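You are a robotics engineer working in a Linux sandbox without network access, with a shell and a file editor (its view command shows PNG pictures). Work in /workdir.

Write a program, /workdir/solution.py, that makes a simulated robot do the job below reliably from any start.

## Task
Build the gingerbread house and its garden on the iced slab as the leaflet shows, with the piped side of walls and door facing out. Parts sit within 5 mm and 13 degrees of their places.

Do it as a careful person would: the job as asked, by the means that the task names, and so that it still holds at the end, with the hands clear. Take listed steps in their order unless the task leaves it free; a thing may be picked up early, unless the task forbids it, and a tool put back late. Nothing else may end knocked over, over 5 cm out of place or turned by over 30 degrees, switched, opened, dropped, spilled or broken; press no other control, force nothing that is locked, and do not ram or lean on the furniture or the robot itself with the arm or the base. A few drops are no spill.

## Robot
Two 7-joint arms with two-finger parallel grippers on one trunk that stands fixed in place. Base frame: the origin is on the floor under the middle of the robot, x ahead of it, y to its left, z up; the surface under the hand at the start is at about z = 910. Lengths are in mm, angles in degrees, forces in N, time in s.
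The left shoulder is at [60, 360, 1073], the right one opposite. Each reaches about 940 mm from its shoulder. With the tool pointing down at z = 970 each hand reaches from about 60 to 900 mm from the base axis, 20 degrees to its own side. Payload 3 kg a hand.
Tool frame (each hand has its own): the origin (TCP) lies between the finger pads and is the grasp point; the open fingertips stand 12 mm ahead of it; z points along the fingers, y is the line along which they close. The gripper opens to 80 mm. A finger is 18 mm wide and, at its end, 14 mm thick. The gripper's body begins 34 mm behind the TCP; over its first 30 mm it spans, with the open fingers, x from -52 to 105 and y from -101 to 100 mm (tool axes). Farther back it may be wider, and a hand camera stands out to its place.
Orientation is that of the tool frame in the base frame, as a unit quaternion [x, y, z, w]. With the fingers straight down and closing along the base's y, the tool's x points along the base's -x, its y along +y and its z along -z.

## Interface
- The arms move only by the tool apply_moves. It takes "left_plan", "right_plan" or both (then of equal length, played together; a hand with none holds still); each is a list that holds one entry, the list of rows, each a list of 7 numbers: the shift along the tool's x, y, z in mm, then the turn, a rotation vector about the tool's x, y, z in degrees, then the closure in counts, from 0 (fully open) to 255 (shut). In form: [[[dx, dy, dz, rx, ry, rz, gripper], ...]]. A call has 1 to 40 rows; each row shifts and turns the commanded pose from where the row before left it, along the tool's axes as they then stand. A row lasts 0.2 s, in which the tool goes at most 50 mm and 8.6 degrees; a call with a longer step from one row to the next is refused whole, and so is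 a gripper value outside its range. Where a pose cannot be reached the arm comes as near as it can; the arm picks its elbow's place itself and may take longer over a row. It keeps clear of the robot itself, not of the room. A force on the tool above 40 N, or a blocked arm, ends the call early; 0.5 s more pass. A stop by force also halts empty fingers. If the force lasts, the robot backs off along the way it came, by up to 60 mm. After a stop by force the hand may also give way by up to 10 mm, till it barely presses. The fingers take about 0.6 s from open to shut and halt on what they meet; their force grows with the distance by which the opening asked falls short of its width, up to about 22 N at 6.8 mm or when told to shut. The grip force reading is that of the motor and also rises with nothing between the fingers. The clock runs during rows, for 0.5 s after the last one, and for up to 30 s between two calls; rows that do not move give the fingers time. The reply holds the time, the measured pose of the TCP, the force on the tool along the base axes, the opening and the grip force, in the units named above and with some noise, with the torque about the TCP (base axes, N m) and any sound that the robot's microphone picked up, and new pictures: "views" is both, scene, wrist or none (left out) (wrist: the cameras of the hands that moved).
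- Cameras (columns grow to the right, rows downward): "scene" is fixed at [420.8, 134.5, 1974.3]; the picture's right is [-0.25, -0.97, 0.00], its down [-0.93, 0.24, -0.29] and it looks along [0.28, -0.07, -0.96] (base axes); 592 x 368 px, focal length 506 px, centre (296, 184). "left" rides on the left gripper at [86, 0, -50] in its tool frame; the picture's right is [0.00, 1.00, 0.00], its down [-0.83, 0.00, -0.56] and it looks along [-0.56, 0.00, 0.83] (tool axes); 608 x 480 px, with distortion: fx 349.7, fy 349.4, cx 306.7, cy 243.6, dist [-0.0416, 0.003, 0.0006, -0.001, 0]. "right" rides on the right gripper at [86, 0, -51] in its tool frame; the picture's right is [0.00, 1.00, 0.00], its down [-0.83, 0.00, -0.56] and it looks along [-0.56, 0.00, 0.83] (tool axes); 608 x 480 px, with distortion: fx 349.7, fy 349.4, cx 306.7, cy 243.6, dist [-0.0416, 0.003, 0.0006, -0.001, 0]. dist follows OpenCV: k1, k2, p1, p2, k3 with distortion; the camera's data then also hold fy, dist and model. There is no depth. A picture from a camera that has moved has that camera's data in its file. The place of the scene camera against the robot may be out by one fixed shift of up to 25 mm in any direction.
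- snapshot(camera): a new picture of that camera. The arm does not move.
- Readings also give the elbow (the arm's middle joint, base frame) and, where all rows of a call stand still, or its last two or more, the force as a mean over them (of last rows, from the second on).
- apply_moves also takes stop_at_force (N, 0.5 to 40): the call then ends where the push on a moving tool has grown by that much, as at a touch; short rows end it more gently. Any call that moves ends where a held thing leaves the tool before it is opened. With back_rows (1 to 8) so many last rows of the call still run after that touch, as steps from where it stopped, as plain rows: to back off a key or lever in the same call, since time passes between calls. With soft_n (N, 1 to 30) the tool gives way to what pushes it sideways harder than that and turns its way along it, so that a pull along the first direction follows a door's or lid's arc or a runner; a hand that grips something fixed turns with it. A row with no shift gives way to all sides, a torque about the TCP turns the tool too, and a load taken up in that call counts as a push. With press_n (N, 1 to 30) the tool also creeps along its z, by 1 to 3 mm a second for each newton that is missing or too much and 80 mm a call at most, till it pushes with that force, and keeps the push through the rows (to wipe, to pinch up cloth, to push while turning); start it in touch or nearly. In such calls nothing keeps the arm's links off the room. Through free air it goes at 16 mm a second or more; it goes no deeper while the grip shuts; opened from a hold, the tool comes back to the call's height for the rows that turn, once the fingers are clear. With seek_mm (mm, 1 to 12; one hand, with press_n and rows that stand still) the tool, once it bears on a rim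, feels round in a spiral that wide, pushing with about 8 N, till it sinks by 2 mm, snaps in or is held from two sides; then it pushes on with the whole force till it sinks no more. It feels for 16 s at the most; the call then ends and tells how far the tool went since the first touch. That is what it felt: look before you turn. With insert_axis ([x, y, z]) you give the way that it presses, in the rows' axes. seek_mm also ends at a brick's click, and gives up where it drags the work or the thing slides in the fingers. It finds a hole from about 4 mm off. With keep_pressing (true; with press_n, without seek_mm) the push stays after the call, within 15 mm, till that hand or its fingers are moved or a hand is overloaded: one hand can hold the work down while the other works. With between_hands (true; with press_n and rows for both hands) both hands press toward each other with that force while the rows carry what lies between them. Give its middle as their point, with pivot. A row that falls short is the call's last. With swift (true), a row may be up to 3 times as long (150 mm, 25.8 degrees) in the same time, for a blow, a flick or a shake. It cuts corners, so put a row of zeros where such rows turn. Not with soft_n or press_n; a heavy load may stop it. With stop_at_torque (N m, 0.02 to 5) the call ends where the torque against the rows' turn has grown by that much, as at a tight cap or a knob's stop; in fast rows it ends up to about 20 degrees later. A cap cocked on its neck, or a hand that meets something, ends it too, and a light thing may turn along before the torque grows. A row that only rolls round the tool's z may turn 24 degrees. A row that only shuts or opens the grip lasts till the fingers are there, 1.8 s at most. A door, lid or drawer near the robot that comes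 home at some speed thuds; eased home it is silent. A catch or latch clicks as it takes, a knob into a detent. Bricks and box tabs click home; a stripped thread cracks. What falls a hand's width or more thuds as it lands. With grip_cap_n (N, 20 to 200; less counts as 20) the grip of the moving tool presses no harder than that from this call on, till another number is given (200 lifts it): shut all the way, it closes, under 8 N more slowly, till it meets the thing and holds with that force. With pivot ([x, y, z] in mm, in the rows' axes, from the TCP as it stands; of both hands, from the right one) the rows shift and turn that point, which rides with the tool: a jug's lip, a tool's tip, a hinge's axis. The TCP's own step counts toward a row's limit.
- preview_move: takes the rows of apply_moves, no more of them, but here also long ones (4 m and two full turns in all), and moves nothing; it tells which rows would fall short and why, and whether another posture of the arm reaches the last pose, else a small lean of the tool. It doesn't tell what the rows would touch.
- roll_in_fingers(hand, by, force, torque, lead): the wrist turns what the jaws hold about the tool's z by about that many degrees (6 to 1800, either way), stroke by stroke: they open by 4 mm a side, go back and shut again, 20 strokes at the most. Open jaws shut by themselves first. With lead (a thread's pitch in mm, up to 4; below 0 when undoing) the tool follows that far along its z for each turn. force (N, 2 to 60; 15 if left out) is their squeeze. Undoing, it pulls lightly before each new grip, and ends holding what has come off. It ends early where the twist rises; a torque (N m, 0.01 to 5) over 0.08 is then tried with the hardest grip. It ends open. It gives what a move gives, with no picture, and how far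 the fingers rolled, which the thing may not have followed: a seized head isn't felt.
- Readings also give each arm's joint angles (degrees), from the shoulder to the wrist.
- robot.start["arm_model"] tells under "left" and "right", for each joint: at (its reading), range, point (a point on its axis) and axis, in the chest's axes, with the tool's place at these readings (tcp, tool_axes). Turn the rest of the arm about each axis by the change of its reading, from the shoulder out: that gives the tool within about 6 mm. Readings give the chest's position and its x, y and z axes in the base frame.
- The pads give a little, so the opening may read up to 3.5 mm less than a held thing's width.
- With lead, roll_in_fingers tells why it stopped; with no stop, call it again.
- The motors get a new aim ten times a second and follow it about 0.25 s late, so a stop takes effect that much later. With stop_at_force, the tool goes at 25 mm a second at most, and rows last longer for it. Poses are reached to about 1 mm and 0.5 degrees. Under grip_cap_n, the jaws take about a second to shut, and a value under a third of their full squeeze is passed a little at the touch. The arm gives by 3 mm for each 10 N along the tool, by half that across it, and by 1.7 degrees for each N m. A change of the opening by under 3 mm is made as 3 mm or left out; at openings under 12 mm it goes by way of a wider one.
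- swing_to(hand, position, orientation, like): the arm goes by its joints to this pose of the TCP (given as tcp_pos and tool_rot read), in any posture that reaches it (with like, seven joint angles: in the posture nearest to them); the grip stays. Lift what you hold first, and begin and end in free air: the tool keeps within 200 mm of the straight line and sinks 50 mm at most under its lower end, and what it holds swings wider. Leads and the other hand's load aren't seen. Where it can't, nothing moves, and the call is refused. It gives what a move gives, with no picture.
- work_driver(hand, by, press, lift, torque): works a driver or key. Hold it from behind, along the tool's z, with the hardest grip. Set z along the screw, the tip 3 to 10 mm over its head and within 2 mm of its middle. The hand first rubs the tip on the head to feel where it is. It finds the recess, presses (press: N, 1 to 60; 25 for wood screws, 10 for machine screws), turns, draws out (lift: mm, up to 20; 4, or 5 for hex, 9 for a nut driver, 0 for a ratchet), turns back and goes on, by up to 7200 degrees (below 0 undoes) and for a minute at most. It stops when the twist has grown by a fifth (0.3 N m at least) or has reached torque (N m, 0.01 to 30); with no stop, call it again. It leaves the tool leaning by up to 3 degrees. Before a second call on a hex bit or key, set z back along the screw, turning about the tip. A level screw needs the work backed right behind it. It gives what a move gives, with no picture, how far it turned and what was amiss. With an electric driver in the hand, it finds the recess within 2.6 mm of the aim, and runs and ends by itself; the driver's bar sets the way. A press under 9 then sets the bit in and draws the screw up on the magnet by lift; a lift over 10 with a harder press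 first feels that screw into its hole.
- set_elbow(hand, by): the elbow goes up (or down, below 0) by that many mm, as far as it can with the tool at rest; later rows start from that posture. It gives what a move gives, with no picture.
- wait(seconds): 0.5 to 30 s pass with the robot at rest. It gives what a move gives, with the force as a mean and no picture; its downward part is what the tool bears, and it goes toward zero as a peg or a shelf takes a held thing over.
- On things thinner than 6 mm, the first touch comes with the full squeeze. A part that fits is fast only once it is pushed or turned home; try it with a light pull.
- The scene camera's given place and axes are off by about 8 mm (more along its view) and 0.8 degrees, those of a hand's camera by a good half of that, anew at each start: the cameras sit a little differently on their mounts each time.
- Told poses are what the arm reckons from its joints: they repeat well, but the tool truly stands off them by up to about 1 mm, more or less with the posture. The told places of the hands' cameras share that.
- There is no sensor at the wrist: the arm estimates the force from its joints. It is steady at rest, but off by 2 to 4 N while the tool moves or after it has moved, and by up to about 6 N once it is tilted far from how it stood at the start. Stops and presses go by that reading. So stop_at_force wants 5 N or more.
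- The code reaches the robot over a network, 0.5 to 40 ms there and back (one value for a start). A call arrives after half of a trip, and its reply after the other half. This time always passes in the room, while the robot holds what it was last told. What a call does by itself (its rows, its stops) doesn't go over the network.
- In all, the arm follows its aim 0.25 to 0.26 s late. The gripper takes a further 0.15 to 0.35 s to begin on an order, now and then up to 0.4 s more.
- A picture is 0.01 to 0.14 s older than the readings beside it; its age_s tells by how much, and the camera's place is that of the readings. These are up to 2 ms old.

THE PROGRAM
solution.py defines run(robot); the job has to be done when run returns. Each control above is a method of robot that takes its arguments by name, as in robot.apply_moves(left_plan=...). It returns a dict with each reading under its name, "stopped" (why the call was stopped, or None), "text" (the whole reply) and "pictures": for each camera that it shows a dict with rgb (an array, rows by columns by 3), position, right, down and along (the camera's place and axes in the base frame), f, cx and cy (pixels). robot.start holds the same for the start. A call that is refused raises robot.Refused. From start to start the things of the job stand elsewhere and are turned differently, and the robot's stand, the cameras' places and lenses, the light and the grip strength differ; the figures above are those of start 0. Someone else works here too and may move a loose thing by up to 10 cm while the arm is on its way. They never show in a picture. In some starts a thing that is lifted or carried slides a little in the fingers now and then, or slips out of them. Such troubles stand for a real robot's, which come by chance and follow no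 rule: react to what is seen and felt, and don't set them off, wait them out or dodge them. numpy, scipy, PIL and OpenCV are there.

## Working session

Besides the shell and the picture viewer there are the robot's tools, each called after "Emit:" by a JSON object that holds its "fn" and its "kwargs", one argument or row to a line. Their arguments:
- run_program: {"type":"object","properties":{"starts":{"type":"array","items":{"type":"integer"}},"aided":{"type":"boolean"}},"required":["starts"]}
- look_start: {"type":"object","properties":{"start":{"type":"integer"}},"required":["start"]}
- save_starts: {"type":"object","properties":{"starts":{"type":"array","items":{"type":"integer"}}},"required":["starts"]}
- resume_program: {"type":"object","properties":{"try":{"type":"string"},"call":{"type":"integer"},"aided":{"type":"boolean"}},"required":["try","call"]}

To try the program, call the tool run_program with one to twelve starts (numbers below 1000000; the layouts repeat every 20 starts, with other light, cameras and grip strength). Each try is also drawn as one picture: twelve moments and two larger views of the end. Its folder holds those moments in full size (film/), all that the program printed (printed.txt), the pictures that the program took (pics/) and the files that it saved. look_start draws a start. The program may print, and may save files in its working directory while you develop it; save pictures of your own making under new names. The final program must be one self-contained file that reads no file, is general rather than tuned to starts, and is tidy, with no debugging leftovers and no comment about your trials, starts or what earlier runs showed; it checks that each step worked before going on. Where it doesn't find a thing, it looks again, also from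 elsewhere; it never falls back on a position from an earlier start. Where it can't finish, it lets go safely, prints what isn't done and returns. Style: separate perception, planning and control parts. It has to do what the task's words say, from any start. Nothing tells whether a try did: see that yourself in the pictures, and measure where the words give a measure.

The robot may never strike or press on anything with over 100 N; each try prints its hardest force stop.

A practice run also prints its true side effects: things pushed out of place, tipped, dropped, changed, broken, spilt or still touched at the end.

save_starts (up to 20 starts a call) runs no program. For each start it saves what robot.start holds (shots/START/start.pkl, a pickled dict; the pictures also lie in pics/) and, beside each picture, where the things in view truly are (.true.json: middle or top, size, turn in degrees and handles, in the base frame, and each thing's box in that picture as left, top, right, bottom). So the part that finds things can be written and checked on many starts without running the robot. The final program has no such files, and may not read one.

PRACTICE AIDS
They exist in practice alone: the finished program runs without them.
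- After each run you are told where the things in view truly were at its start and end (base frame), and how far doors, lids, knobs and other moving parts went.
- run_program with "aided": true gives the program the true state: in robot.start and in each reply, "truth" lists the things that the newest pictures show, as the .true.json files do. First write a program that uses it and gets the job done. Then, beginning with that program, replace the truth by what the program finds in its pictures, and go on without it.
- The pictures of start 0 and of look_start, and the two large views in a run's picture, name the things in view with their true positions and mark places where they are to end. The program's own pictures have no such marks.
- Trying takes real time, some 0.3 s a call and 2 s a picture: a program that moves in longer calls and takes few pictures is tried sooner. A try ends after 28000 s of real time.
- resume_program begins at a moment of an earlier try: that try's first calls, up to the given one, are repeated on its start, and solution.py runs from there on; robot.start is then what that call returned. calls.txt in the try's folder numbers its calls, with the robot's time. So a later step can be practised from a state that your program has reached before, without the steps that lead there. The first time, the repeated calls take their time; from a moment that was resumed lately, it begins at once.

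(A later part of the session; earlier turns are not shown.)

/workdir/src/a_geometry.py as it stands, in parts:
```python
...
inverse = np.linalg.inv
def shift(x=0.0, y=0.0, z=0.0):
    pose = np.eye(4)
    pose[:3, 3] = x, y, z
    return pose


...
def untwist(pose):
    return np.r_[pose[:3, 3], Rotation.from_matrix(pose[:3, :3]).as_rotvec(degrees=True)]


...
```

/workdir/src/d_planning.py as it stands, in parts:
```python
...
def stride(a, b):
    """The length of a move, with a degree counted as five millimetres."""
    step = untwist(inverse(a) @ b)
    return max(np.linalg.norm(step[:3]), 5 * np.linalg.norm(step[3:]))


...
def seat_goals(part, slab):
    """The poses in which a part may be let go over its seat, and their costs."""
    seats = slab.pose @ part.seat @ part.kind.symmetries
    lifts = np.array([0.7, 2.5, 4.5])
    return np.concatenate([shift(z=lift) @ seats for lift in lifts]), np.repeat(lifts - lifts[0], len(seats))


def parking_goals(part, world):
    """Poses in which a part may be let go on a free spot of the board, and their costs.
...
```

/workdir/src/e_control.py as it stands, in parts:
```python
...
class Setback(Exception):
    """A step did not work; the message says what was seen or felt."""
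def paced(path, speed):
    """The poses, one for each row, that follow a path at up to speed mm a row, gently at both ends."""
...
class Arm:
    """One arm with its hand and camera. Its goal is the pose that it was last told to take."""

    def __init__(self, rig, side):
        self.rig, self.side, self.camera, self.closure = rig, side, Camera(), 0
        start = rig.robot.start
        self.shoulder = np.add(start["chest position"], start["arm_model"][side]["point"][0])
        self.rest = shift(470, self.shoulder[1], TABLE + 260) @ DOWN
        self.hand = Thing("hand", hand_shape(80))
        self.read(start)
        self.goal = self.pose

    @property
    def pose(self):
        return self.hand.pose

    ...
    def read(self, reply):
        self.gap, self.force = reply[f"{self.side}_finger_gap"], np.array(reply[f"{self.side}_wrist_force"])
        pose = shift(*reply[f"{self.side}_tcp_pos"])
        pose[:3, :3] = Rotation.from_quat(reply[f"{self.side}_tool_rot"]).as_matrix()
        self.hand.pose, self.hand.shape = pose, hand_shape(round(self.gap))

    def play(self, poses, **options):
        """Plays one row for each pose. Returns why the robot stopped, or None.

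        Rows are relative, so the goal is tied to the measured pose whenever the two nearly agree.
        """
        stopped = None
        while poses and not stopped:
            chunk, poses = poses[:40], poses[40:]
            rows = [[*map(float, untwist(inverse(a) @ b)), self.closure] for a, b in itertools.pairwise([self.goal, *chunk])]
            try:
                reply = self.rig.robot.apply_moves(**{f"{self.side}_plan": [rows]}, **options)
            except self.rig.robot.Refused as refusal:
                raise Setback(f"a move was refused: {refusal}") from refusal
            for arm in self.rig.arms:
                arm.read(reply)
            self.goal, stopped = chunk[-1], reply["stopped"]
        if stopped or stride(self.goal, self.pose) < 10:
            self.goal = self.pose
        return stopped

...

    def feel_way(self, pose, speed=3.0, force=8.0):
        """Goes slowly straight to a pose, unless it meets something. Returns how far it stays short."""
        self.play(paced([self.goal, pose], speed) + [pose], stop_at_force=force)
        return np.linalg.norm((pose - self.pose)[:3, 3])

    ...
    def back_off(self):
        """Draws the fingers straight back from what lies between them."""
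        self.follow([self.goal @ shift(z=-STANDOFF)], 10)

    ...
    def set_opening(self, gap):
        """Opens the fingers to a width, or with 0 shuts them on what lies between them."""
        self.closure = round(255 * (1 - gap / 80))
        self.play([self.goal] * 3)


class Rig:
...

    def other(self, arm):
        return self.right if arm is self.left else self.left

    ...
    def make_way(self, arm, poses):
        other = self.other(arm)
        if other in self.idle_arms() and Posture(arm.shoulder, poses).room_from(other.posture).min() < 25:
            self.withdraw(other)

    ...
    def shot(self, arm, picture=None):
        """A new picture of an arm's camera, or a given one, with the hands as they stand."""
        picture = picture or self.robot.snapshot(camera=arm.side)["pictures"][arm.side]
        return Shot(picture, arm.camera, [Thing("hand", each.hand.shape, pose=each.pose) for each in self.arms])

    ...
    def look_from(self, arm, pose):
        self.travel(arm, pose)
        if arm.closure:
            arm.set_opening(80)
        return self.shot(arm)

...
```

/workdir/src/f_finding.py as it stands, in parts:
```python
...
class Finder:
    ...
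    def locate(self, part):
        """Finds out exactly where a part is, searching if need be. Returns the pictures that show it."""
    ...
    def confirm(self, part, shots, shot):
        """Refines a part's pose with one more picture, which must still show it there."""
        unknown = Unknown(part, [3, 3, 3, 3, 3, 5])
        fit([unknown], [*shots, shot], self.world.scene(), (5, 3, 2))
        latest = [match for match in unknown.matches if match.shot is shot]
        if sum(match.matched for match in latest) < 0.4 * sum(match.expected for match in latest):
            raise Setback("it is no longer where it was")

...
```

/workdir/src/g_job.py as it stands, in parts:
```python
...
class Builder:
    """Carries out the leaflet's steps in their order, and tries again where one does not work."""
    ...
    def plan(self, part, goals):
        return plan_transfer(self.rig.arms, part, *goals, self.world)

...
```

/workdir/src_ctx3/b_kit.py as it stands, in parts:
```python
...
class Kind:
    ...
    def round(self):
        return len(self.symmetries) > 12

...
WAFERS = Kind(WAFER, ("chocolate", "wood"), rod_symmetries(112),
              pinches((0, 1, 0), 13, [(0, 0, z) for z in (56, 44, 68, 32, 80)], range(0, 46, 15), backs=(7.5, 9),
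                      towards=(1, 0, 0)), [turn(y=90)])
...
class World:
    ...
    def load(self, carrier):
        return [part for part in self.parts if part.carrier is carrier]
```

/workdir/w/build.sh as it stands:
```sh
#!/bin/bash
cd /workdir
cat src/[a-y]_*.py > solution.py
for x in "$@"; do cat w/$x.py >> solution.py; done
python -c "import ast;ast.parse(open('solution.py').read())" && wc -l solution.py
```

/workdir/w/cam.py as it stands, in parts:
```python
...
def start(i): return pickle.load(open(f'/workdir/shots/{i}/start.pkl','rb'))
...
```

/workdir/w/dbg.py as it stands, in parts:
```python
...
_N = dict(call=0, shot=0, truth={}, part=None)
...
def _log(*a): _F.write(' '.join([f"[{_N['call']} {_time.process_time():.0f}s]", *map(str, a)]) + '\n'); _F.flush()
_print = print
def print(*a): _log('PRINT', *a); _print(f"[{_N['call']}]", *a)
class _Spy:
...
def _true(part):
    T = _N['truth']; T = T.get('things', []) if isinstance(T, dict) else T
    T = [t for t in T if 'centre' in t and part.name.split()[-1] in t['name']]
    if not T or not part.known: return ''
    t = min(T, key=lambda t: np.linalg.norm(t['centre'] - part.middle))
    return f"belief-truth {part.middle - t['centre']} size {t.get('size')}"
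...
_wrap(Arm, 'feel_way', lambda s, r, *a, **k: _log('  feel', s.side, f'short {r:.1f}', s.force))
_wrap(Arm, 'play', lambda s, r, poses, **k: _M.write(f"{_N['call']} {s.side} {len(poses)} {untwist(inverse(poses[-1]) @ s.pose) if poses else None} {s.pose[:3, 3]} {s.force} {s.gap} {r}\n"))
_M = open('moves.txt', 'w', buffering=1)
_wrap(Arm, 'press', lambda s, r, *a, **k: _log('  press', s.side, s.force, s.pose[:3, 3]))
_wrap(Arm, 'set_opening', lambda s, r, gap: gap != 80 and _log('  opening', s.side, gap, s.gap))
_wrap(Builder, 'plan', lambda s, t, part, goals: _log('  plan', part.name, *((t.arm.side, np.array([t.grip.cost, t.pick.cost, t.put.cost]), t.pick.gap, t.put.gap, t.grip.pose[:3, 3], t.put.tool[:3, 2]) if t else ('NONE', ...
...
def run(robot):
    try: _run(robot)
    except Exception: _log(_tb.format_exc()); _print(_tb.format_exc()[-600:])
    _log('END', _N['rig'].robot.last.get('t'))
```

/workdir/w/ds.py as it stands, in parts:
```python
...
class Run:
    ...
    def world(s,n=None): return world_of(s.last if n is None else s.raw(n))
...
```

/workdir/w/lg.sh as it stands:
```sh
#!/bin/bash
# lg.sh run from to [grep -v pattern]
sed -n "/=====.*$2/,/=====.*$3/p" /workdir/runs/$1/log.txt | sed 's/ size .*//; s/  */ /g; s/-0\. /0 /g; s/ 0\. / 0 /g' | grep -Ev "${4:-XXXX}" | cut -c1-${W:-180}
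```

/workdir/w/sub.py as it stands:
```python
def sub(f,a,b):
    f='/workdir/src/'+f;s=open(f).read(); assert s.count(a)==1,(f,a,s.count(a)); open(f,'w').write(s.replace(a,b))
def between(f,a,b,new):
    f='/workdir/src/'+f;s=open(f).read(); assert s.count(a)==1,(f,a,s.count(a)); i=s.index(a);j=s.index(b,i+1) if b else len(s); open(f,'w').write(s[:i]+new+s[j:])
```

```bash
cd /workdir; awk '$1>=175 && $1<=200' runs/010_start60/moves.txt | sed 's/  */ /g' | cut -c1-110; grep -n "opening" runs/009_start0/log.txt | grep " 0 " | awk '{print $4,$6}' | tr '\n' ' '; python - <<'E'
import pickle
s=pickle.load(open('shots/0/start.pkl','rb'))
print([k for k in s])
E
for s in 60 61 62 66 73 75; do echo == $s; grep -E "=====|opening .* 0 " runs/010_start$s/log.txt | awk '/=====/{w=$(NF-1)" "$NF;next}{printf "%s:%s ",w,$NF}'; echo; done
```

```text
175 left 9 [ 0.05 -0.49 -4.3 -0. 0.23 -0.05] [599.5 36.1 940.3] [-1.4 0.6 0.8] 80.0 stopped in row 9 (left han
176 left 3 [-0.17 -0.51 -2.9 0. -0.23 0.11] [599.7 35.6 940.2] [-3.1 2. 5.5] 80.0 None
177 left 3 [-0.49 -0.42 -3.1 0. 0. 0. ] [600.2 35.2 940.3] [-4.6 1.5 11.1] 79.8 None
178 left 3 [-0.1 -0. -2.07 0. -0.11 0. ] [600.3 35.2 940.4] [-1.9 -1.5 12.6] 79.8 None
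179 left 3 [ 0.01 -0.3 -1.37 -0. 0.11 -0. ] [600.3 34.9 940.3] [-7. -1. 31.9] 79.5 None
180 left 4 [-4.15 1.25 -0.1 0.01 -0.46 -0.11] [582.4 36.3 940.4] [ 9.2 1.7 16.2] 80.0 None
181 left 4 [ 4.58 0.07 9.56 -0.13 0.69 0. ] [577.9 36.2 960.8] [-2.6 0.2 -0.4] 80.0 None
182 left 10 [ 1.29 -2.04 9.98 0.04 0.38 -0.22] [ 622.4 64.3 1117.4] [-1.6 0.2 -0.3] 80.0 None
183 left 3 [ 1.21 -2.13 10.17 0.04 0.38 -0.22] [ 622.4 64.2 1117.2] [-1.6 0.4 -0.4] 80.0 None
184 left 17 [ 3.18 -1.88 10.69 0.21 0.47 0.02] [ 753.2 463.1 1063.9] [-1.2 0.7 0.6] 80.0 None
185 left 3 [ 3.13 -1.97 10.6 0.21 0.47 0.02] [ 753.2 463. 1064. ] [-1.2 0.6 0.6] 80.0 None
187 left 15 [ 2.32 2.21 10.52 -0.04 0.49 -0.03] [ 737.9 417.4 1103. ] [-2.5 0.9 1.1] 80.0 None
188 left 3 [ 2.25 2.28 10.52 -0.04 0.49 -0.03] [ 737.9 417.5 1103. ] [-2.6 0.9 1. ] 80.0 None
189 left 15 [ 3.05 -1.92 10.8 0.32 0.44 -0.1 ] [ 753.3 463. 1063.8] [-0.8 -0.6 1.4] 80.0 None
190 left 3 [ 3. -2. 10.7 0.32 0.44 -0.21] [ 753.3 462.9 1063.9] [-0.7 -0.5 1.2] 80.0 None
192 left 15 [ 3.18 1.79 11.2 -0.34 0.61 -0.03] [ 737.6 416.5 1102.3] [-1.3 0. -0.8] 80.0 None
193 left 3 [ 3.11 1.72 11.21 -0.34 0.61 -0.03] [ 737.7 416.5 1102.3] [-1.3 0.1 -0.9] 80.0 None
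194 left 15 [ 3.01 -1.74 10.5 -0.01 0.53 -0.34] [ 710.2 450.6 1064.1] [-0.9 -0.1 0.2] 80.0 None
195 left 3 [ 3.01 -1.74 10.6 -0.01 0.53 -0.34] [ 710.2 450.6 1064. ] [-0.9 -0.4 0.3] 80.0 None
197 left 15 [ 2.48 1.87 10.12 -0.42 0.21 -0.17] [ 694.8 404.5 1103.4] [-0.9 0.4 -0.6] 80.0 None
198 left 3 [ 2.41 1.94 10.12 -0.42 0.21 -0.02] [ 694.8 404.6 1103.4] [-1. 0.5 -0.5] 80.0 None
199 left 15 [ 2.89 -2.13 10. 0.29 0.33 -0.21] [ 710.1 450.2 1064.6] [-1.3 0.2 -0.4] 80.0 None
200 left 3 [ 2.97 -2.18 10. 0.29 0.33 -0.35] [ 710. 450.2 1064.6] [-1.7 0.4 -0.7] 80.0 None
right 18.5 right 18.9 left 6.6 left 6.6 left 6.6 left 6.6 right 21.1 left 31.0 right 18.9 left 6.8 left 6.8 right 8.8 right 8.8 ['stopped', 'text', 't', 'left_tcp_pos', 'left_tool_rot', 'left_wrist_force', 'left_ft_torque', 'left_finger_gap', 'left_finger_force', 'left_joint angles', 'left_elbow', 'right_tcp_pos', 'right_tool_rot', 'right_wrist_force', 'right_ft_torque', 'right_finger_gap', 'right_finger_force', 'right_joint angles', 'right_elbow', 'chest position', 'chest axes', 'pictures', 'arm_model']
== 60
green gumdrop:15.2 green gumdrop:15.5 yellow gumdrop:17.0 the chimney:21.0 roof panel:15.8 roof panel:15.8 roof panel:15.8 roof panel:15.8 roof panel:15.8 roof panel:15.8 
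== 61
wafer roll:3.8 the chimney:20.8 roof panel:15.8 roof panel:15.8 roof panel:15.9 roof panel:15.9 roof panel:15.8 roof panel:15.8 roof panel:15.9 red gumdrop:15.3 red gumdrop:15.8 red gumdrop:15.4 red gumdrop:15.8 green gumdrop:16.9 yellow gumdrop:16.9 yellow gumdrop:16.9 yellow gumdrop:16.9 yellow gumdrop:16.9 left stick:6.3 right stick:7.0 
== 62
wafer roll:4.2 red gumdrop:18.9 yellow gumdrop:19.2 plain gable:6.6 star gable:6.6 side wall:6.6 side wall:6.6 side wall:6.6 the chimney:21.3 the door:30.8 the door:30.8 the door:30.8 the door:31.1 roof panel:16.1 roof panel:16.1 roof panel:16.1 roof panel:16.1 roof panel:16.1 green tree:6.6 white tree:6.6 white tree:6.6 white tree:6.6 white tree:6.6 red gumdrop:18.9 green gumdrop:18.5 green gumdrop:18.5 green gumdrop:18.9 green gumdrop:18.5 yellow gumdrop:18.5 yellow gumdrop:18.9 yellow gumdrop:18.5 yellow gumdrop:18.2 right fence:6.6 left stick:8.0 right stick:8.0 
== 66
wafer roll:3.6 yellow gumdrop:16.8 plain gable:5.9 the chimney:20.8 roof panel:15.8 roof panel:15.8 roof panel:15.8 roof panel:15.8 roof panel:15.8 roof panel:15.8 
== 73
red gumdrop:15.9 red gumdrop:16.3 red gumdrop:15.9 the chimney:21.1 the door:29.2 the door:28.9 the door:28.1 roof panel:15.9 roof panel:15.9 roof panel:15.9 roof panel:15.9 roof panel:15.9 roof panel:15.9 roof panel:15.9 roof panel:15.9 right fence:6.7 right fence:6.7 right fence:6.7 right fence:6.7 left fence:6.7 left fence:6.7 left fence:6.7 left fence:6.7 
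== 75
wafer roll:7.2 wafer roll:7.2 the chimney:21.3 the chimney:21.2 the chimney:21.3 the chimney:21.2 roof panel:16.4 roof panel:16.2 roof panel:16.2 wafer roll:6.7 red gumdrop:19.0 red gumdrop:18.6 green gumdrop:18.6 green gumdrop:18.5 yellow gumdrop:18.5 left stick:9.3 right stick:8.4 
```

```bash
cd /workdir; grep -rh -i "finger_force\|grip" runs/00[2-7]*/printed.txt | head -12 | cut -c1-200; for s in 62 66; do awk '/reach/' runs/010_start$s/log.txt | head -3 | cut -c1-200; done; awk '$1>=790 && $1<=796' runs/010_start62/moves.txt | sed 's/  */ /g' | cut -c1-110;  awk '$1>=354 && $1<=362' runs/010_start62/moves.txt | sed 's/  */ /g' | cut -c1-130; w/lg.sh 010_start62 "left side wall" "right side wall" " fit " | head -40
```

```text
left_finger_force: 0.1
right_finger_force: 0.0
left_finger_force: 0.1
right_finger_force: 0.0
left_finger_force: 0.1
right_finger_force: 0.0
left_finger_force: 0.1
right_finger_force: 0.1
left_finger_force: 0.1
right_finger_force: 0.1
left_finger_force: 0.0
right_finger_force: 0.1
[792 386s]    TEXT ['right hand out of reach, approached as far as the arm can: row 14 (row 14: joint 1 at its end (1 is at the shoulder); short by 21.0 mm and 2.0 degrees']
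[831 402s]    TEXT ['right hand out of reach, approached as far as the arm can: row 1 (row 1: joint 1 at its end (1 is at the shoulder); short by 4.0 mm and 1.0 degrees)']
[1571 741s]    TEXT ['left hand out of reach, approached as far as the arm can: row 17 (row 17: joint 1 at its end (1 is at the shoulder); short by 15.0 mm and 0.0 degrees)']
[371 159s]    TEXT ['left hand out of reach, approached as far as the arm can: row 17 (row 17: joint 1 at its end (1 is at the shoulder); short by 18.0 mm and 0.0 degrees)']
[382 160s]    TEXT ['left hand out of reach, approached as far as the arm can: row 20 (row 20: the arm is stretched; short by 15.0 mm and 0.0 degrees)']
[387 160s]    TEXT ['left hand out of reach, approached as far as the arm can: row 4 (row 4: the arm is stretched; short by 10.0 mm and 0.0 degrees)']
790 left 9 [-0.29 0.04 -0.76 0.17 0.29 -0.05] [ 738.6 200.9 1162.9] [ 0.6 -0.3 1.3] 79.8 None
792 right 20 [ 51.68 -69.93 24.5 -4.69 -9.43 1.47] [ 723.1 -74.6 1063.1] [ 0.4 -0.6 0.2] 15.7 None
793 right 3 [ 52. -70.25 25.04 -4.69 -9.43 1.47] [ 723.3 -75.2 1062.8] [ 0.5 -0.5 0.1] 15.7 None
794 right 3 [ 52.07 -70.19 24.94 -4.69 -9.43 1.47] [ 723.2 -75.2 1062.9] [ 0.5 -0.5 0.1] 15.7 None
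795 left 2 [-0.93 -0.31 0.56 -0.4 -0.22 0.3 ] [ 737.5 199.2 1162.1] [ 0.8 1.6 -1.2] 79.8 None
354 left 5 [-0.22 0.08 0.27 -0.19 0.04 -0.09] [703.8 321.8 984.4] [-0.2 0.4 -1.8] 6.6 None
355 left 3 [-0.1 -0.01 0. 0. -0. -0. ] [703.8 321.7 984.4] [-0.1 0.4 -1.9] 6.6 None
356 right 8 [ 0.98 0.15 -0.12 -0.03 0.04 0.06] [ 558. -213.8 1137.7] [-0.4 0. -1. ] 80.1 None
358 left 24 [-18.29 320.17 25.9 0.97 0.86 67.68] [ 700. 234.8 1027.8] [ 2. -1. -0.5] 0.0 stopped in row 7 (left hand): the held th
359 left 3 [-0. 0. 0. -0. -0. 0.] [ 700. 234.8 1027.8] [ 1.7 -1.4 -1.4] 0.0 None
360 left 9 [-0.54 -0.15 -0.04 0.12 0.08 0.03] [ 684.1 249.7 1036.2] [ 1.5 0.4 -1.9] 0.0 None
361 left 3 [ 0. 0. 0.1 -0. 0. 0. ] [ 684.1 249.7 1036.1] [ 1.5 0.4 -2. ] 79.8 None
[285 134s] ===== set in the left side wall
[289 135s] recognise [109, 110] left side wall True 186/211 131/144 [748.16 325.73 949.23] z [0. 0 1.] belief-truth [-0.84 0.73 -0.77]
[289 135s] plan left side wall left [0. 0 0.] 25 25 [ 0 0. 43.] [0 0 -1.]
[292 135s] opening left 25 25.5
[294 135s] feel left short 0.7 [ 1.9 -0.3 1.1]
[295 135s] opening left 0 6.6
[302 137s] measured [-0.41 -3.65 90.04 -2.48 -0.03 0.34] in hand [-0.93 -0.17 -0.2 -0.03 -2.48 -0.22] belief-truth [-0.79 0.84 -1.29]
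[305 137s] measured [-0.18 0.87 71. 1.06 0.3 -0.28] in hand [-0.92 -0.06 -1.23 0.31 -1.35 -0.07] belief-truth [-1. 0.44 -0.3 ]
[309 138s] measured [-0.06 0.83 70.42 0.83 0.09 -0.2 ] in hand [-1.04 -0.06 -1.54 0.45 -0.55 -0.14] belief-truth [-1.06 0.38 0.12]
[316 138s] measured [ 0.81 -0.15 70.47 -0.07 0.17 0.27] in hand [-1.07 0.01 -1.78 0.29 -0.64 -0.14] belief-truth [-0.41 0.52 0.17]
[318 138s] feel left short 0.6 [ 1.1 2.1 -0.6]
[322 139s] measured [-0.04 -1.8 9.72 -1.83 -0.42 0.03] in hand [-1.19 -0.21 -0.01 -0.19 -2.74 -0.16] belief-truth [-1.28 0.57 -0.6 ]
[329 139s] measured [ 0.05 -0.52 10.84 -0.26 -0.39 0.11] in hand [-1.05 -0.24 -0.28 -0.37 -3.01 -0.22] belief-truth [-1.64 0.52 -1.47]
[335 139s] feel left short 1.5 [-0.7 0.4 0.1]
[337 140s] measured [ 0.35 -0.76 -0.11 0.49 0.22 0.11] in hand [-1.07 -0.29 0.56 -0.09 -2.72 -0.31] belief-truth [-1.12 0.74 -2.41]
[339 140s] opening left 25 24.8
[343 140s] IN PLACE left side wall True [0.38 0.48] [ 0.17 -0.17 0.29] belief-truth [-1.14 0.4 0.29]
[343 140s] ===== set in the right side wall
```

```bash
cd /workdir; w/lg.sh 010_start62 "right side wall" "the chimney" " fit " | head -30;  awk '$1>=340 && $1<=354' runs/010_start62/moves.txt | sed 's/  */ /g' | cut -c1-110; grep -c . runs/010_start*/printed.txt; grep -h "left the tool\|thud\|crack" runs/010*/log.txt | cut -c1-150
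```

```text
[343 140s] ===== set in the right side wall
[347 141s] recognise [129, 130] right side wall True 199/211 128/143 [703.22 322.01 949.79] z [0.02 0 1. ] belief-truth [-0.78 0.01 -0.21]
[347 141s] plan right side wall left [0. 0 0.21] 25 25 [ 0 0. 43.] [0 0 -1.]
[350 141s] opening left 25 25.2
[352 141s] feel left short 0.4 [ 0.4 0.5 -1.6]
[353 141s] opening left 0 6.6
[358 142s] TEXT ['stopped in row 7 (left hand): the held thing left the tool; the commanded pose is now the measured one']
[358 142s] PRINT Setback (lowering the right side wall): the left arm did not arrive: stopped in row 7 (left hand): the held thing left the tool; the commanded pose is now the meas
[359 142s] PRINT Setback (set in the right side wall): it slipped out of the fingers.
[366 146s] recognise [133, 134, 135] right side wall True 17/169 21/154 310/340 232/259 231/259 309/340 103/324 107/324 107/324 107/324 24/241 25/288 231/259 310/343 0/0 0/0 [700.3
[366 146s] plan right side wall left [0. 0 0.21] 25 25 [ 0 0. 43.] [0 0 -1.]
[369 146s] opening left 25 25.5
[371 146s] feel left short 0.7 [0.2 1. 0 ]
[372 146s] opening left 0 6.6
[379 148s] measured [ 1.04 -2.45 93.74 -0.78 0.42 0.64] in hand [-0.32 0.41 -1.64 -0.15 -0.67 -0.41] belief-truth [-0.37 -0.08 0.44]
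[386 148s] measured [ 0.18 0.04 69.5 -0.84 0.01 -0.09] in hand [ 0.02 0.48 -1.7 0.12 -1.29 -0.24] belief-truth [ 0.31 -0.22 0.2 ]
[390 149s] measured [-0.26 0.22 70.13 0.54 -0.13 -0.18] in hand [-0.19 0.42 -1.74 0.22 -0.84 -0.15] belief-truth [-0.21 0.24 -0.17]
[394 149s] feel left short 1.2 [-0.4 0.8 -0.6]
[401 150s] measured [ 0.74 -0.68 10.04 -0.38 -0.81 -0.35] in hand [-0.58 0.33 -1.55 -0.58 -1.29 0.01] belief-truth [ 0.3 -0.06 -0.26]
[407 150s] measured [ 0.26 -0.05 11.54 -0.61 0.02 -0.15] in hand [ 0.02 0.37 -1.55 -0.77 -1.76 0.4 ] belief-truth [-0.54 -0.11 0.24]
[414 151s] measured [-0.69 -0.08 11.13 0 0.09 0.27] in hand [-0.2 0.41 -1.44 -0.58 -1.61 -0.03] belief-truth [-0.27 0.01 -0.17]
[420 151s] feel left short 0.5 [ 1.6 0.7 -0.5]
[422 151s] measured [-0.74 0.52 0.43 0.8 0.44 -0.37] in hand [-0.17 0.46 -1.53 -0.24 -0.81 0.02] belief-truth [-0.5 0.17 0.12]
[424 151s] opening left 25 24.8
[428 152s] IN PLACE right side wall True [0.64 0.37] [-0.27 -0.55 -0.17] belief-truth [ 0.45 0.14 -0.17]
[428 152s] ===== set in the chimney
340 left 8 [ 0.67 0.13 -0.55 -0. -0. -0. ] [ 682.7 5. 1024.2] [ 0.6 1.2 -2.2] 24.8 None
342 left 3 [-0.01 -0.1 0.2 -0. -0. -0. ] [ 682.7 5.1 1024. ] [ 0.7 1.2 -2.2] 80.1 None
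344 left 23 [ 1.49 -1.29 1.42 -0.23 -0.15 0.03] [ 685.2 337.8 1054.7] [ 1. 0. -2.1] 80.1 None
346 left 15 [-0.07 0.01 0.15 0.15 -0.03 -0.16] [ 683.7 311.1 1056. ] [-0.3 -0.7 -2.5] 80.1 None
348 left 20 [ 0.02 -0.15 -0.12 0.18 -0.08 -0.16] [ 704.5 322.3 1024.9] [ 1.2 -1. -1.7] 80.1 None
350 left 3 [ 0. -0. 0. -0. -0. -0.] [ 704.5 322.3 1024.9] [ 1.2 -1.1 -1.7] 25.2 None
351 left 5 [-0.14 0.23 0.17 0.14 0.06 0.24] [704.5 322.1 999.5] [ 0.3 -1.2 0. ] 25.2 None
352 left 8 [ 0.38 0.02 -0.23 -0.19 0.04 -0.09] [703.7 322.4 964.9] [ 0.4 0.5 -1.6] 25.2 None
353 left 3 [ 0.1 0.01 -0. 0. -0. -0. ] [703.7 322.5 964.9] [ 0.5 0.7 -1.6] 6.6 None
354 left 5 [-0.22 0.08 0.27 -0.19 0.04 -0.09] [703.8 321.8 984.4] [-0.2 0.4 -1.8] 6.6 None
runs/010_start60/printed.txt:115
runs/010_start61/printed.txt:113
runs/010_start62/printed.txt:117
runs/010_start66/printed.txt:120
runs/010_start73/printed.txt:135
runs/010_start75/printed.txt:100
[358 142s]    TEXT ['stopped in row 7 (left hand): the held thing left the tool; the commanded pose is now the measured one']
[358 142s] PRINT Setback (lowering the right side wall): the left arm did not arrive: stopped in row 7 (left hand): the held thing left the tool; the 
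```

```bash
cd /workdir; grep -rh "out of reach" runs/00*/printed.txt | cut -c1-420 | head -4; grep "recognise \[133" runs/010_start62/log.txt | sed 's/.*0\/0//' ; awk '$1>=369 && $1<=390' runs/010_start66/moves.txt | sed 's/  */ /g' | cut -c1-110;  w/lg.sh 010_start66 "plain gable" "star gable" " fit " | head -12 | cut -c1-200
```

```text
left hand out of reach, approached as far as the arm can: row 7 (row 7: the arm is stretched; short by 45.0 mm and 3.0 degrees)
left hand out of reach, approached as far as the arm can: row 7 (row 7: the arm is stretched; short by 45.0 mm and 3.0 degrees)
left hand out of reach, approached as far as the arm can: row 1 (row 1: the arm is stretched; short by 30.0 mm and 0.0 degrees)
left hand out of reach, approached as far as the arm can: row 1 (row 1: the arm is stretched; short by 36.0 mm and 1.0 degrees)
 [700.38 270.27 957.27] z [-0. -0.  1.] belief-truth [-0.62  0.27 -0.73] size [75.0, 7.0, 56.0]
369 right 15 [-0.03 -0.32 -0.87 0.37 -0.01 0.01] [ 680.6 -89.3 1097.9] [-0.6 -0.7 -0.3] 79.9 None
371 left 23 [69.72 9.94 -7.8 -0. 0. -0.36] [ 772. 112.6 1031.5] [ 0.8 -0.1 -2.1] 5.9 None
372 left 3 [70.22 10.02 -8.2 -0.16 0. -0.36] [ 772.1 113.1 1031.9] [ 0.4 -0.3 -2.6] 5.9 None
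373 left 3 [70.22 10.02 -8.2 -0.16 0. -0.36] [ 772.1 113.1 1031.9] [ 0.4 -0.4 -2.6] 5.9 None
374 right 2 [-0.07 -0.26 0.2 -0.29 -0.16 0.3 ] [ 683. -89.8 1097. ] [ 1.8 -1.8 0.7] 79.9 None
378 left 5 [69.82 10.91 -7.72 0.08 -0.37 -0.1 ] [ 771.8 113.2 1011.6] [-1.1 0.3 -0.6] 5.9 None
379 left 3 [69.82 10.91 -7.92 0.08 -0.37 -0.1 ] [ 771.8 113.2 1011.8] [-1.1 0.3 -0.7] 5.9 None
380 left 3 [69.82 10.91 -7.92 0.08 -0.37 -0.1 ] [ 771.8 113.2 1011.8] [-1.1 0.3 -0.7] 5.9 None
381 left 3 [69.82 10.91 -7.92 0.08 -0.37 -0.1 ] [ 771.8 113.2 1011.8] [-1.2 0.3 -0.7] 5.9 None
382 left 23 [ 56.4 6.23 -25.89 0.1 -0.01 -0.4 ] [ 838.3 466.1 1039.7] [ 0.1 1.8 -2.7] 5.9 None
383 left 3 [ 56.2 6.33 -26.19 0.1 -0.01 -0.4 ] [ 838.4 465.9 1040. ] [ 0.1 2. -2.8] 5.9 None
384 left 3 [ 56.2 6.33 -26.09 0.1 -0.01 -0.4 ] [ 838.4 465.9 1039.9] [ 0.3 2. -2.9] 5.9 None
385 left 6 [ 56.6 6.53 -25.79 0.1 -0.01 -0.4 ] [ 838.6 466.3 1019.6] [ 0. 1.1 -1.7] 5.9 None
386 left 3 [ 56.6 6.53 -25.79 0.1 -0.01 -0.4 ] [ 838.6 466.3 1019.6] [ 0.2 1.2 -1.4] 24.8 None
387 left 8 [55.62 4.99 6. -0.06 -0.18 -0.4 ] [ 836.9 465.1 1047.8] [-1.2 2.5 -1.7] 24.8 None
388 left 3 [55.72 4.89 6. 0.02 -0.09 -0.4 ] [ 836.8 465.2 1047.8] [-1. 2.6 -1. ] 24.8 None
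389 left 14 [24.96 50.61 -0.81 -0.03 -0.11 -0.19] [ 808.8 542.3 1156.3] [-0.9 0.9 -2.4] 24.8 None
390 left 3 [24.99 50.61 -0.71 0.08 -0.14 -0.2 ] [ 808.8 542.3 1156.2] [-0.8 0.9 -2.3] 24.8 None
[356 157s] ===== set in the plain gable
[360 158s] recognise [162, 163] plain gable True 232/292 222/228 [833.3 409.94 968.08] z [0 0 1.] belief-truth [ 0.3 -0.06 0.08]
[360 158s] plan plain gable left [0. 1.29 0.32] 25 25 [ 0 0. 72.] [0 0 -1.]
[363 158s] opening left 25 25.1
[365 158s] feel left short 0.4 [-0.6 2.4 -1.3]
[366 158s] opening left 0 5.9
[371 159s] TEXT ['left hand out of reach, approached as far as the arm can: row 17 (row 17: joint 1 at its end (1 is at the shoulder); short by 18.0 mm and 0.0 degrees)']
[372 159s] PRINT Setback (lowering the plain gable): the left arm did not arrive: it fell short.
[377 160s] measured [-10.09 -69.44 39.82 0.45 0.01 -0.39] in hand [ 0.05 0.22 -0.32 0.24 -0.38 0.74] belief-truth [0.41 0.12 1.02]
[379 160s] PRINT Setback (lowering the plain gable): the left arm did not arrive: it fell short.
[382 160s] TEXT ['left hand out of reach, approached as far as the arm can: row 20 (row 20: the arm is stretched; short by 15.0 mm and 0.0 degrees)']
[383 160s] PRINT Setback (put the plain gable back): the left arm did not arrive: it fell short.
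```

```bash
cd /workdir/w; python - <<'E'
from sub import *
between('e_control.py','        """Plays one row for each pose.','    def feel_way(','''        """Plays one row for each pose, counted from where the tool is. Returns why it stopped early, or None."""
        stopped, last = None, self.pose
        while poses and not stopped:
            chunk, poses = poses[:40], poses[40:]
            rows = [[*map(float, untwist(inverse(a) @ b)), self.closure] for a, b in itertools.pairwise([last, *chunk])]
            reply, last = self.rig.call("apply_moves", **{f"{self.side}_plan": [rows]}, **options), chunk[-1]
            stopped = reply["stopped"] or ("out of reach" if "out of reach" in reply["text"] else None)
        return stopped

    def follow(self, path, speed):
        """Follows a path through free air to its end."""
        stopped = self.play(paced([self.pose, *path], speed) + [path[-1]])
        if not stopped and stride(self.pose, path[-1]) > 5:
            stopped = self.play(paced([self.pose, path[-1]], speed) + [path[-1]])
        if stopped or stride(self.pose, path[-1]) > 8:
            raise Setback(f"the {self.side} arm did not arrive ({stopped or 'it fell short'})")

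''')
sub('e_control.py','    def other(self, arm):','''    def call(self, control, **arguments):
        """Uses one of the robot's controls and takes in the readings."""
        try:
            reply = getattr(self.robot, control)(**arguments)
        except self.robot.Refused as refusal:
            raise Setback(f"the robot refused: {refusal}") from refusal
        for arm in self.arms:
            arm.read(reply)
        return reply

    def other(self, arm):''')
sub('e_control.py','        self.goal = self.pose\n','')
sub('e_control.py',' Its goal is the pose that it was last told to take.','')
sub('e_control.py','        pose = shift(*reply[f"{self.side}_tcp_pos"])','        self.joints = np.array(reply[f"{self.side}_joint angles"])\n        pose = shift(*reply[f"{self.side}_tcp_pos"])')
import re
for f in ('e_control.py','g_job.py'):
    s=open('../src/'+f).read()
    s=re.sub(r'\b(arm|watcher)\.goal\b',r'\1.pose',s)
    if f[0]=='e': s=s.replace('self.goal','self.pose')
    open('../src/'+f,'w').write(s)
s=open('dbg.py').read()
s=s.replace("def print(*a): _log('PRINT', *a); _print(f\"[{_N['call']}]\", *a)","_P = []\ndef print(*a): _log('PRINT', *a); _P.append(a[0])")
s=s.replace("{s.gap} {r}\\n","{s.gap} {s.rig.robot.last[s.side + '_finger_force']} {s.joints.round().astype(int)} {str(r)[:30] if r else ''}\\n")
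s=s.replace("_log('  opening', s.side, gap, s.gap)","_log('  opening', s.side, gap, s.gap, s.rig.robot.last[s.side + '_finger_force'])")
s=s.replace("    _log('END',","    _print(len(_P) - 1, 'setbacks;', *[p for p in _P if p.startswith('FAILED')])\n    _log('END',")
s=s.replace("l[:150]","l[:260]")
open('dbg.py','w').write(s)
E
grep -n "goal" ../src/e_control.py ../src/g_job.py | grep -v "goals" | cut -c1-150
cat > xgrip.py <<'E'

def _close(arm, gap, **k):
    arm.closure = round(255 * (1 - gap / 80))
    arm.play([arm.pose] * 6, **k)
    _log('   CLOSE', gap, k, '->', arm.gap, arm.rig.robot.last[arm.side + '_finger_force'])
def _try(b, part, asks):
    shots = b.finder.locate(part)
    t = b.plan(part, parking_goals(part, b.world)); arm, hold = t.arm, t.pick
    on_part = inverse(part.pose) @ hold.tool
    b.rig.make_way(arm, hold.tool)
    b.finder.confirm(part, shots, b.rig.look_from(arm, hold.tool @ shift(z=-60)))
    tool = part.pose @ on_part
    arm.set_opening(hold.gap); arm.follow([tool @ shift(z=-35)], 12); arm.feel_way(tool, 5)
    for ask in asks:
        if ask == 'cap': _close(arm, 0, grip_cap_n=20); _close(arm, 0)
        else: _close(arm, t.grip.width - ask)
        arm.follow([shift(z=6) @ tool], 5); b.rig.shot(arm)
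        _log('   LIFTED', arm.gap, _true(part))
        arm.feel_way(tool, 3)
        _close(arm, hold.gap, grip_cap_n=200)
    arm.back_off()
def _steps(b):
    P = {p.name: p for p in b.world.parts}
    return [('look', b.finder.survey), ('wafer', _try, b, P['wafer roll'], (0.5, 1.5, 2.5)), ('red', _try, b, P['red gumdrop'], (0.5, 1.5, 2.5, 'cap')),
            ('stick', _try, b, P['left stick'], (0.5, 1.5, 'cap')), ('door', _try, b, P['door'], (1, 2, 'cap')), ('fence', _try, b, P['right fence'], (1, 'cap', 7)), ('wafer', _try, b, P['wafer roll'], ('cap',))]
Builder.steps = _steps
E
./build.sh dbg xgrip; python - <<'E'
import pickle
s=pickle.load(open('../shots/0/start.pkl','rb'));print(s['arm_model']['left']['range'],s['arm_model']['right']['range'])
E
```

```text
../src/g_job.py:85:        self.goal = inverse(self.world.slab.pose) @ self.target.part
../src/g_job.py:88:        """The tool's pose that holds the part at an offset from its goal on the slab."""
../src/g_job.py:89:        return self.world.slab.pose @ shift(*offset) @ self.goal @ inverse(self.part.local)
../src/g_job.py:109:        """Brings the part exactly to an offset from its goal, as both cameras see it."""
../src/g_job.py:136:        distance, angle = misfit(part, self.world.slab.pose @ self.goal)
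1960 solution.py
[[-164.0, 164.0], [-99.0, 99.0], [-164.0, 164.0], [6.0, 174.0], [-164.0, 164.0], [-33.0, 179.0], [-209.0, 119.0]] [[-164.0, 164.0], [-99.0, 99.0], [-164.0, 164.0], [6.0, 174.0], [-164.0, 164.0], [-33.0, 179.0], [-209.0, 119.0]]
```

Emit:
{"fn": "run_program", "kwargs": {
  "starts": [61,60],
  "aided": true
}}

```text
start 61: the program ran to its end; ended at 188 s after 91 calls; force stops 0; side effects: ginger ridge broken; picture: runs/011_start61/film.png
truly, at the start (base frame, mm): iced cake slab middle [700.0, -65.0, 919.0], turned -90.0 degrees; plain gable wall middle [784.0, 295.0, 968.0], turned -94.0 degrees; star gable wall middle [739.0, 298.0, 968.0], turned -94.0 degrees; gingerbread side wall middle [694.0, 301.0, 950.0], turned -94.0 degrees; gingerbread roof panel middle [763.0, -286.0, 944.0], turned -92.0 degrees; gingerbread fence middle [604.0, 308.0, 941.0], turned -94.0 degrees; peppermint stick middle [655.0, -278.0, 953.0], turned -92.0 degrees; gingerbread side wall middle [649.0, 305.0, 950.0], turned -94.0 degrees; gingerbread roof panel middle [760.0, -371.0, 944.0], turned -92.0 degrees; gingerbread fence middle [560.0, 311.0, 941.0], turned -94.0 degrees; peppermint stick middle [654.0, -328.0, 953.0], turned -92.0 degrees; wafer roll middle [544.0, -202.0, 917.0], turned -94.0 degrees; chocolate door middle [625.0, 171.0, 947.0], turned -94.0 degrees; gingerbread chimney middle [650.0, -458.0, 977.0], turned -92.0 degrees; green tree biscuit middle [775.0, 161.0, 956.0], turned -94.0 degrees; white tree biscuit middle [700.0, 166.0, 961.0], turned -94.0 degrees
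truly, at the end (base frame, mm): iced cake slab middle [700.0, -65.0, 919.0], turned -90.0 degrees; plain gable wall middle [784.0, 295.0, 968.0], turned -94.0 degrees; star gable wall middle [739.0, 298.0, 968.0], turned -94.0 degrees; gingerbread side wall middle [694.0, 301.0, 950.0], turned -94.0 degrees; gingerbread roof panel middle [763.0, -286.0, 944.0], turned -92.0 degrees; gingerbread fence middle [604.0, 308.0, 941.0], turned -94.0 degrees; peppermint stick middle [655.0, -278.0, 953.0], turned -92.0 degrees; gingerbread side wall middle [649.0, 305.0, 950.0], turned -94.0 degrees; gingerbread roof panel middle [760.0, -371.0, 944.0], turned -92.0 degrees; gingerbread fence middle [560.0, 311.0, 941.0], turned -94.0 degrees; peppermint stick middle [654.0, -328.0, 953.0], turned -92.0 degrees; wafer roll middle [544.0, -202.0, 916.0], turned -94.0 degrees; chocolate door middle [625.0, 171.0, 947.0], turned -94.0 degrees; gingerbread chimney middle [650.0, -458.0, 977.0], turned -92.0 degrees; green tree biscuit middle [775.0, 161.0, 956.0], turned -94.0 degrees; white tree biscuit middle [700.0, 166.0, 961.0], turned -94.0 degrees
ild
    while steps and persist(steps[0][0], 6, *steps[0][1:]):
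                    ~~~~~~~^^^^^^^^^^^^^^^^^^^^^^^^^^^^^^^
  File "solution.py", line 1927, in persist
    if not _persist(what, 4, step, *a): print('FAILED', what)
           ~~~~~~~~^^^^^^^^^^^^^^^^^^^
  File "solution.py", line 1571, in persist
    step(*arguments)
    ~~~~^^^^^^^^^^^^
  File "solution.py", line 1942, in _try
    t = b.plan(part, parking_goals(part, b.world)); arm, hold = t.arm, t.pick
                                                                ^^^^^
AttributeError: 'NoneType' object has no attribute 'arm'

-1 setbacks;

start 60: the program ran to its end; ended at 243 s after 121 calls; force stops 0; side effects: none; picture: runs/011_start60/film.png
truly, at the start (base frame, mm): iced cake slab middle [682.0, 40.0, 919.0], turned -88.0 degrees; plain gable wall middle [778.0, 454.0, 968.0], turned -74.0 degrees; star gable wall middle [735.0, 442.0, 968.0], turned -74.0 degrees; gingerbread side wall middle [692.0, 429.0, 950.0], turned -74.0 degrees; gingerbread roof panel middle [750.0, -192.0, 944.0], turned -98.0 degrees; gingerbread fence middle [605.0, 404.0, 941.0], turned -74.0 degrees; peppermint stick middle [644.0, -172.0, 953.0], turned -98.0 degrees; gingerbread side wall middle [649.0, 417.0, 950.0], turned -74.0 degrees; gingerbread roof panel middle [738.0, -276.0, 944.0], turned -98.0 degrees; gingerbread fence middle [562.0, 391.0, 941.0], turned -74.0 degrees; peppermint stick middle [637.0, -222.0, 953.0], turned -98.0 degrees; wafer roll middle [592.0, -271.0, 928.0], turned 177.0 degrees; chocolate door middle [672.0, 283.0, 947.0], turned -74.0 degrees; gingerbread chimney middle [619.0, -350.0, 977.0], turned -98.0 degrees; green tree biscuit middle [816.0, 325.0, 956.0], turned -74.0 degrees; white tree biscuit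 middle [744.0, 304.0, 961.0], turned -74.0 degrees
truly, at the end (base frame, mm): iced cake slab middle [682.0, 40.0, 919.0], turned -88.0 degrees; plain gable wall middle [778.0, 454.0, 968.0], turned -74.0 degrees; star gable wall middle [735.0, 442.0, 968.0], turned -74.0 degrees; gingerbread side wall middle [692.0, 429.0, 950.0], turned -74.0 degrees; gingerbread roof panel middle [750.0, -192.0, 944.0], turned -98.0 degrees; gingerbread fence middle [605.0, 404.0, 941.0], turned -74.0 degrees; peppermint stick middle [644.0, -172.0, 953.0], turned -98.0 degrees; gingerbread side wall middle [649.0, 417.0, 950.0], turned -74.0 degrees; gingerbread roof panel middle [738.0, -276.0, 944.0], turned -98.0 degrees; gingerbread fence middle [562.0, 391.0, 941.0], turned -74.0 degrees; peppermint stick middle [637.0, -222.0, 953.0], turned -98.0 degrees; wafer roll middle [592.0, -272.0, 928.0], turned 178.0 degrees; chocolate door middle [672.0, 283.0, 947.0], turned -74.0 degrees; green tree biscuit middle [816.0, 325.0, 956.0], turned -74.0 degrees; white tree biscuit middle [744.0, 304.0, 961.0], turned -74.0 degrees; green gumdrop middle [668.0, -136.0, 934.0], turned 161.0 degrees
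ild
    while steps and persist(steps[0][0], 6, *steps[0][1:]):
                    ~~~~~~~^^^^^^^^^^^^^^^^^^^^^^^^^^^^^^^
  File "solution.py", line 1927, in persist
    if not _persist(what, 4, step, *a): print('FAILED', what)
           ~~~~~~~~^^^^^^^^^^^^^^^^^^^
  File "solution.py", line 1571, in persist
    step(*arguments)
    ~~~~^^^^^^^^^^^^
  File "solution.py", line 1942, in _try
    t = b.plan(part, parking_goals(part, b.world)); arm, hold = t.arm, t.pick
                                                                ^^^^^
AttributeError: 'NoneType' object has no attribute 'arm'

-1 setbacks;
```

```bash
cd /workdir; for s in 61 60; do grep -E "=====|CLOSE|LIFTED|TEXT|PRINT|feel" runs/011_start$s/log.txt | sed 's/ size .*//; s/  */ /g' | grep -v "CLOSE [23][0-9] {'grip_cap_n': 200" | cut -c1-110; done
```

```text
[0 0s] ===== look
[25 48s] ===== wafer
[36 52s] feel right short 0.5 [-0.8 1.1 3.6]
[37 52s] CLOSE 12.5 {} -> 13.0 0.0
[39 52s] LIFTED 13.0 belief-truth [-12.09 1.24 1.3 ]
[40 52s] feel right short 0.4 [-1.5 -1.3 0.5]
[42 52s] CLOSE 11.5 {} -> 10.7 5.6
[44 52s] LIFTED 10.7 belief-truth [-12.09 0.24 -4.7 ]
[45 52s] feel right short 1.0 [-1. -0.1 1.2]
[47 52s] TEXT ['stopped in row 4 (right hand): the held thing left the tool; the commanded pose is now the mea
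[47 52s] CLOSE 10.5 {} -> 7.0 23.6
[49 52s] LIFTED 10.7 belief-truth [-12.09 1.24 1.3 ]
[50 52s] feel right short 0.6 [1. 1.5 0.1]
[52 52s] ===== red
[64 54s] feel right short 0.6 [ 0.5 -0.3 1.4]
[65 54s] CLOSE 20.5 {} -> 20.1 7.4
[67 54s] LIFTED 20.1 
[68 54s] feel right short 0.2 [-0.8 -1.6 1.7]
[70 54s] CLOSE 19.5 {} -> 20.4 5.6
[72 54s] LIFTED 20.4 
[73 54s] feel right short 0.3 [-1.7 0.4 1.9]
[75 54s] CLOSE 18.5 {} -> 20.2 6.7
[77 54s] LIFTED 20.2 
[78 54s] feel right short 0.5 [ 0.7 -0.5 0.7]
[80 54s] CLOSE 0 {'grip_cap_n': 20} -> 19.3 17.8
[81 54s] CLOSE 0 {} -> 19.3 17.8
[83 54s] LIFTED 19.3 
[84 54s] feel right short 0.3 [ 0.5 -0.3 1.5]
[86 54s] ===== stick
[0 0s] ===== look
[25 49s] ===== wafer
[36 52s] feel right short 0.6 [ 0.8 1.7 -1.8]
[37 52s] CLOSE 12.5 {} -> 12.5 0.5
[39 52s] LIFTED 12.5 belief-truth [ 0.52 0.39 -4.78]
[40 52s] feel right short 0.5 [-0.2 1.3 -1.4]
[42 52s] CLOSE 11.5 {} -> 12.0 1.7
[44 52s] LIFTED 12.0 belief-truth [-0.48 0.39 -5.78]
[45 52s] feel right short 0.5 [ 0.2 1.7 -1.4]
[47 52s] CLOSE 10.5 {} -> 10.8 4.2
[49 52s] LIFTED 10.8 belief-truth [-0.48 0.39 -4.78]
[50 52s] feel right short 0.9 [ 0.2 2.1 -0.7]
[52 52s] ===== red
[94 61s] feel right short 1.2 [ 1.7 1.8 -0.7]
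[95 61s] CLOSE 20.5 {} -> 20.5 2.2
[97 61s] LIFTED 20.5 
[98 61s] feel right short 0.5 [ 1.1 1.1 -0.5]
[100 61s] CLOSE 19.5 {} -> 20.5 3.4
[102 61s] LIFTED 20.5 
[103 61s] feel right short 0.6 [1.2 1.3 0. ]
[105 61s] CLOSE 18.5 {} -> 20.0 6.6
[107 61s] LIFTED 20.0 
[108 61s] feel right short 0.7 [-0.2 2.2 -0.7]
[110 61s] CLOSE 0 {'grip_cap_n': 20} -> 19.0 19.5
[111 61s] CLOSE 0 {} -> 19.0 19.7
[113 61s] LIFTED 19.0 
[114 61s] feel right short 0.9 [1.1 1.9 0.5]
[116 61s] ===== stick
```

```bash
cd /workdir/w; cat > xgrip.py <<'E'

def _close(arm, gap, n=4, **k):
    arm.closure = round(255 * (1 - gap / 80)); o = []
    for _ in range(n):
        st = arm.play([arm.pose], **k); o.append(f"{arm.gap}/{arm.rig.robot.last[arm.side + '_finger_force']}" + ('!' if st else ''))
    if n > 1: _log('   CLOSE', gap, k, *o)
def _try(b, part, asks):
    shots = b.finder.locate(part)
    t = b.plan(part, parking_goals(part, b.world) if part.home is None else seat_goals(part, b.world.slab)); arm, hold = t.arm, t.pick
    on_part = inverse(part.pose) @ hold.tool
    b.rig.make_way(arm, hold.tool)
    b.finder.confirm(part, shots, b.rig.look_from(arm, hold.tool @ shift(z=-60)))
    tool = part.pose @ on_part
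    arm.set_opening(hold.gap); arm.follow([tool @ shift(z=-35)], 12); arm.feel_way(tool, 5)
    for ask in asks:
        _close(arm, ask, grip_cap_n=20 if ask == 0 or part.kind is not WAFERS else 200)
        arm.set_opening(hold.gap)
    arm.back_off()
def _steps(b):
    P = {p.name: p for p in b.world.parts}
    return [('look', b.finder.survey), ('wafer', _try, b, P['wafer roll'], [12.1] * 8 + [11.6] * 4),
            ('stick', _try, b, P['left stick'], (9.5, 9, 8, 7, 0, 0)), ('chimney', _try, b, P['chimney'], (21.5, 21, 20, 19, 0)), ('fence', _try, b, P['right fence'], (6, 5, 0))]
Builder.steps = _steps
E
./build.sh dbg xgrip
```

```text
1957 solution.py
```

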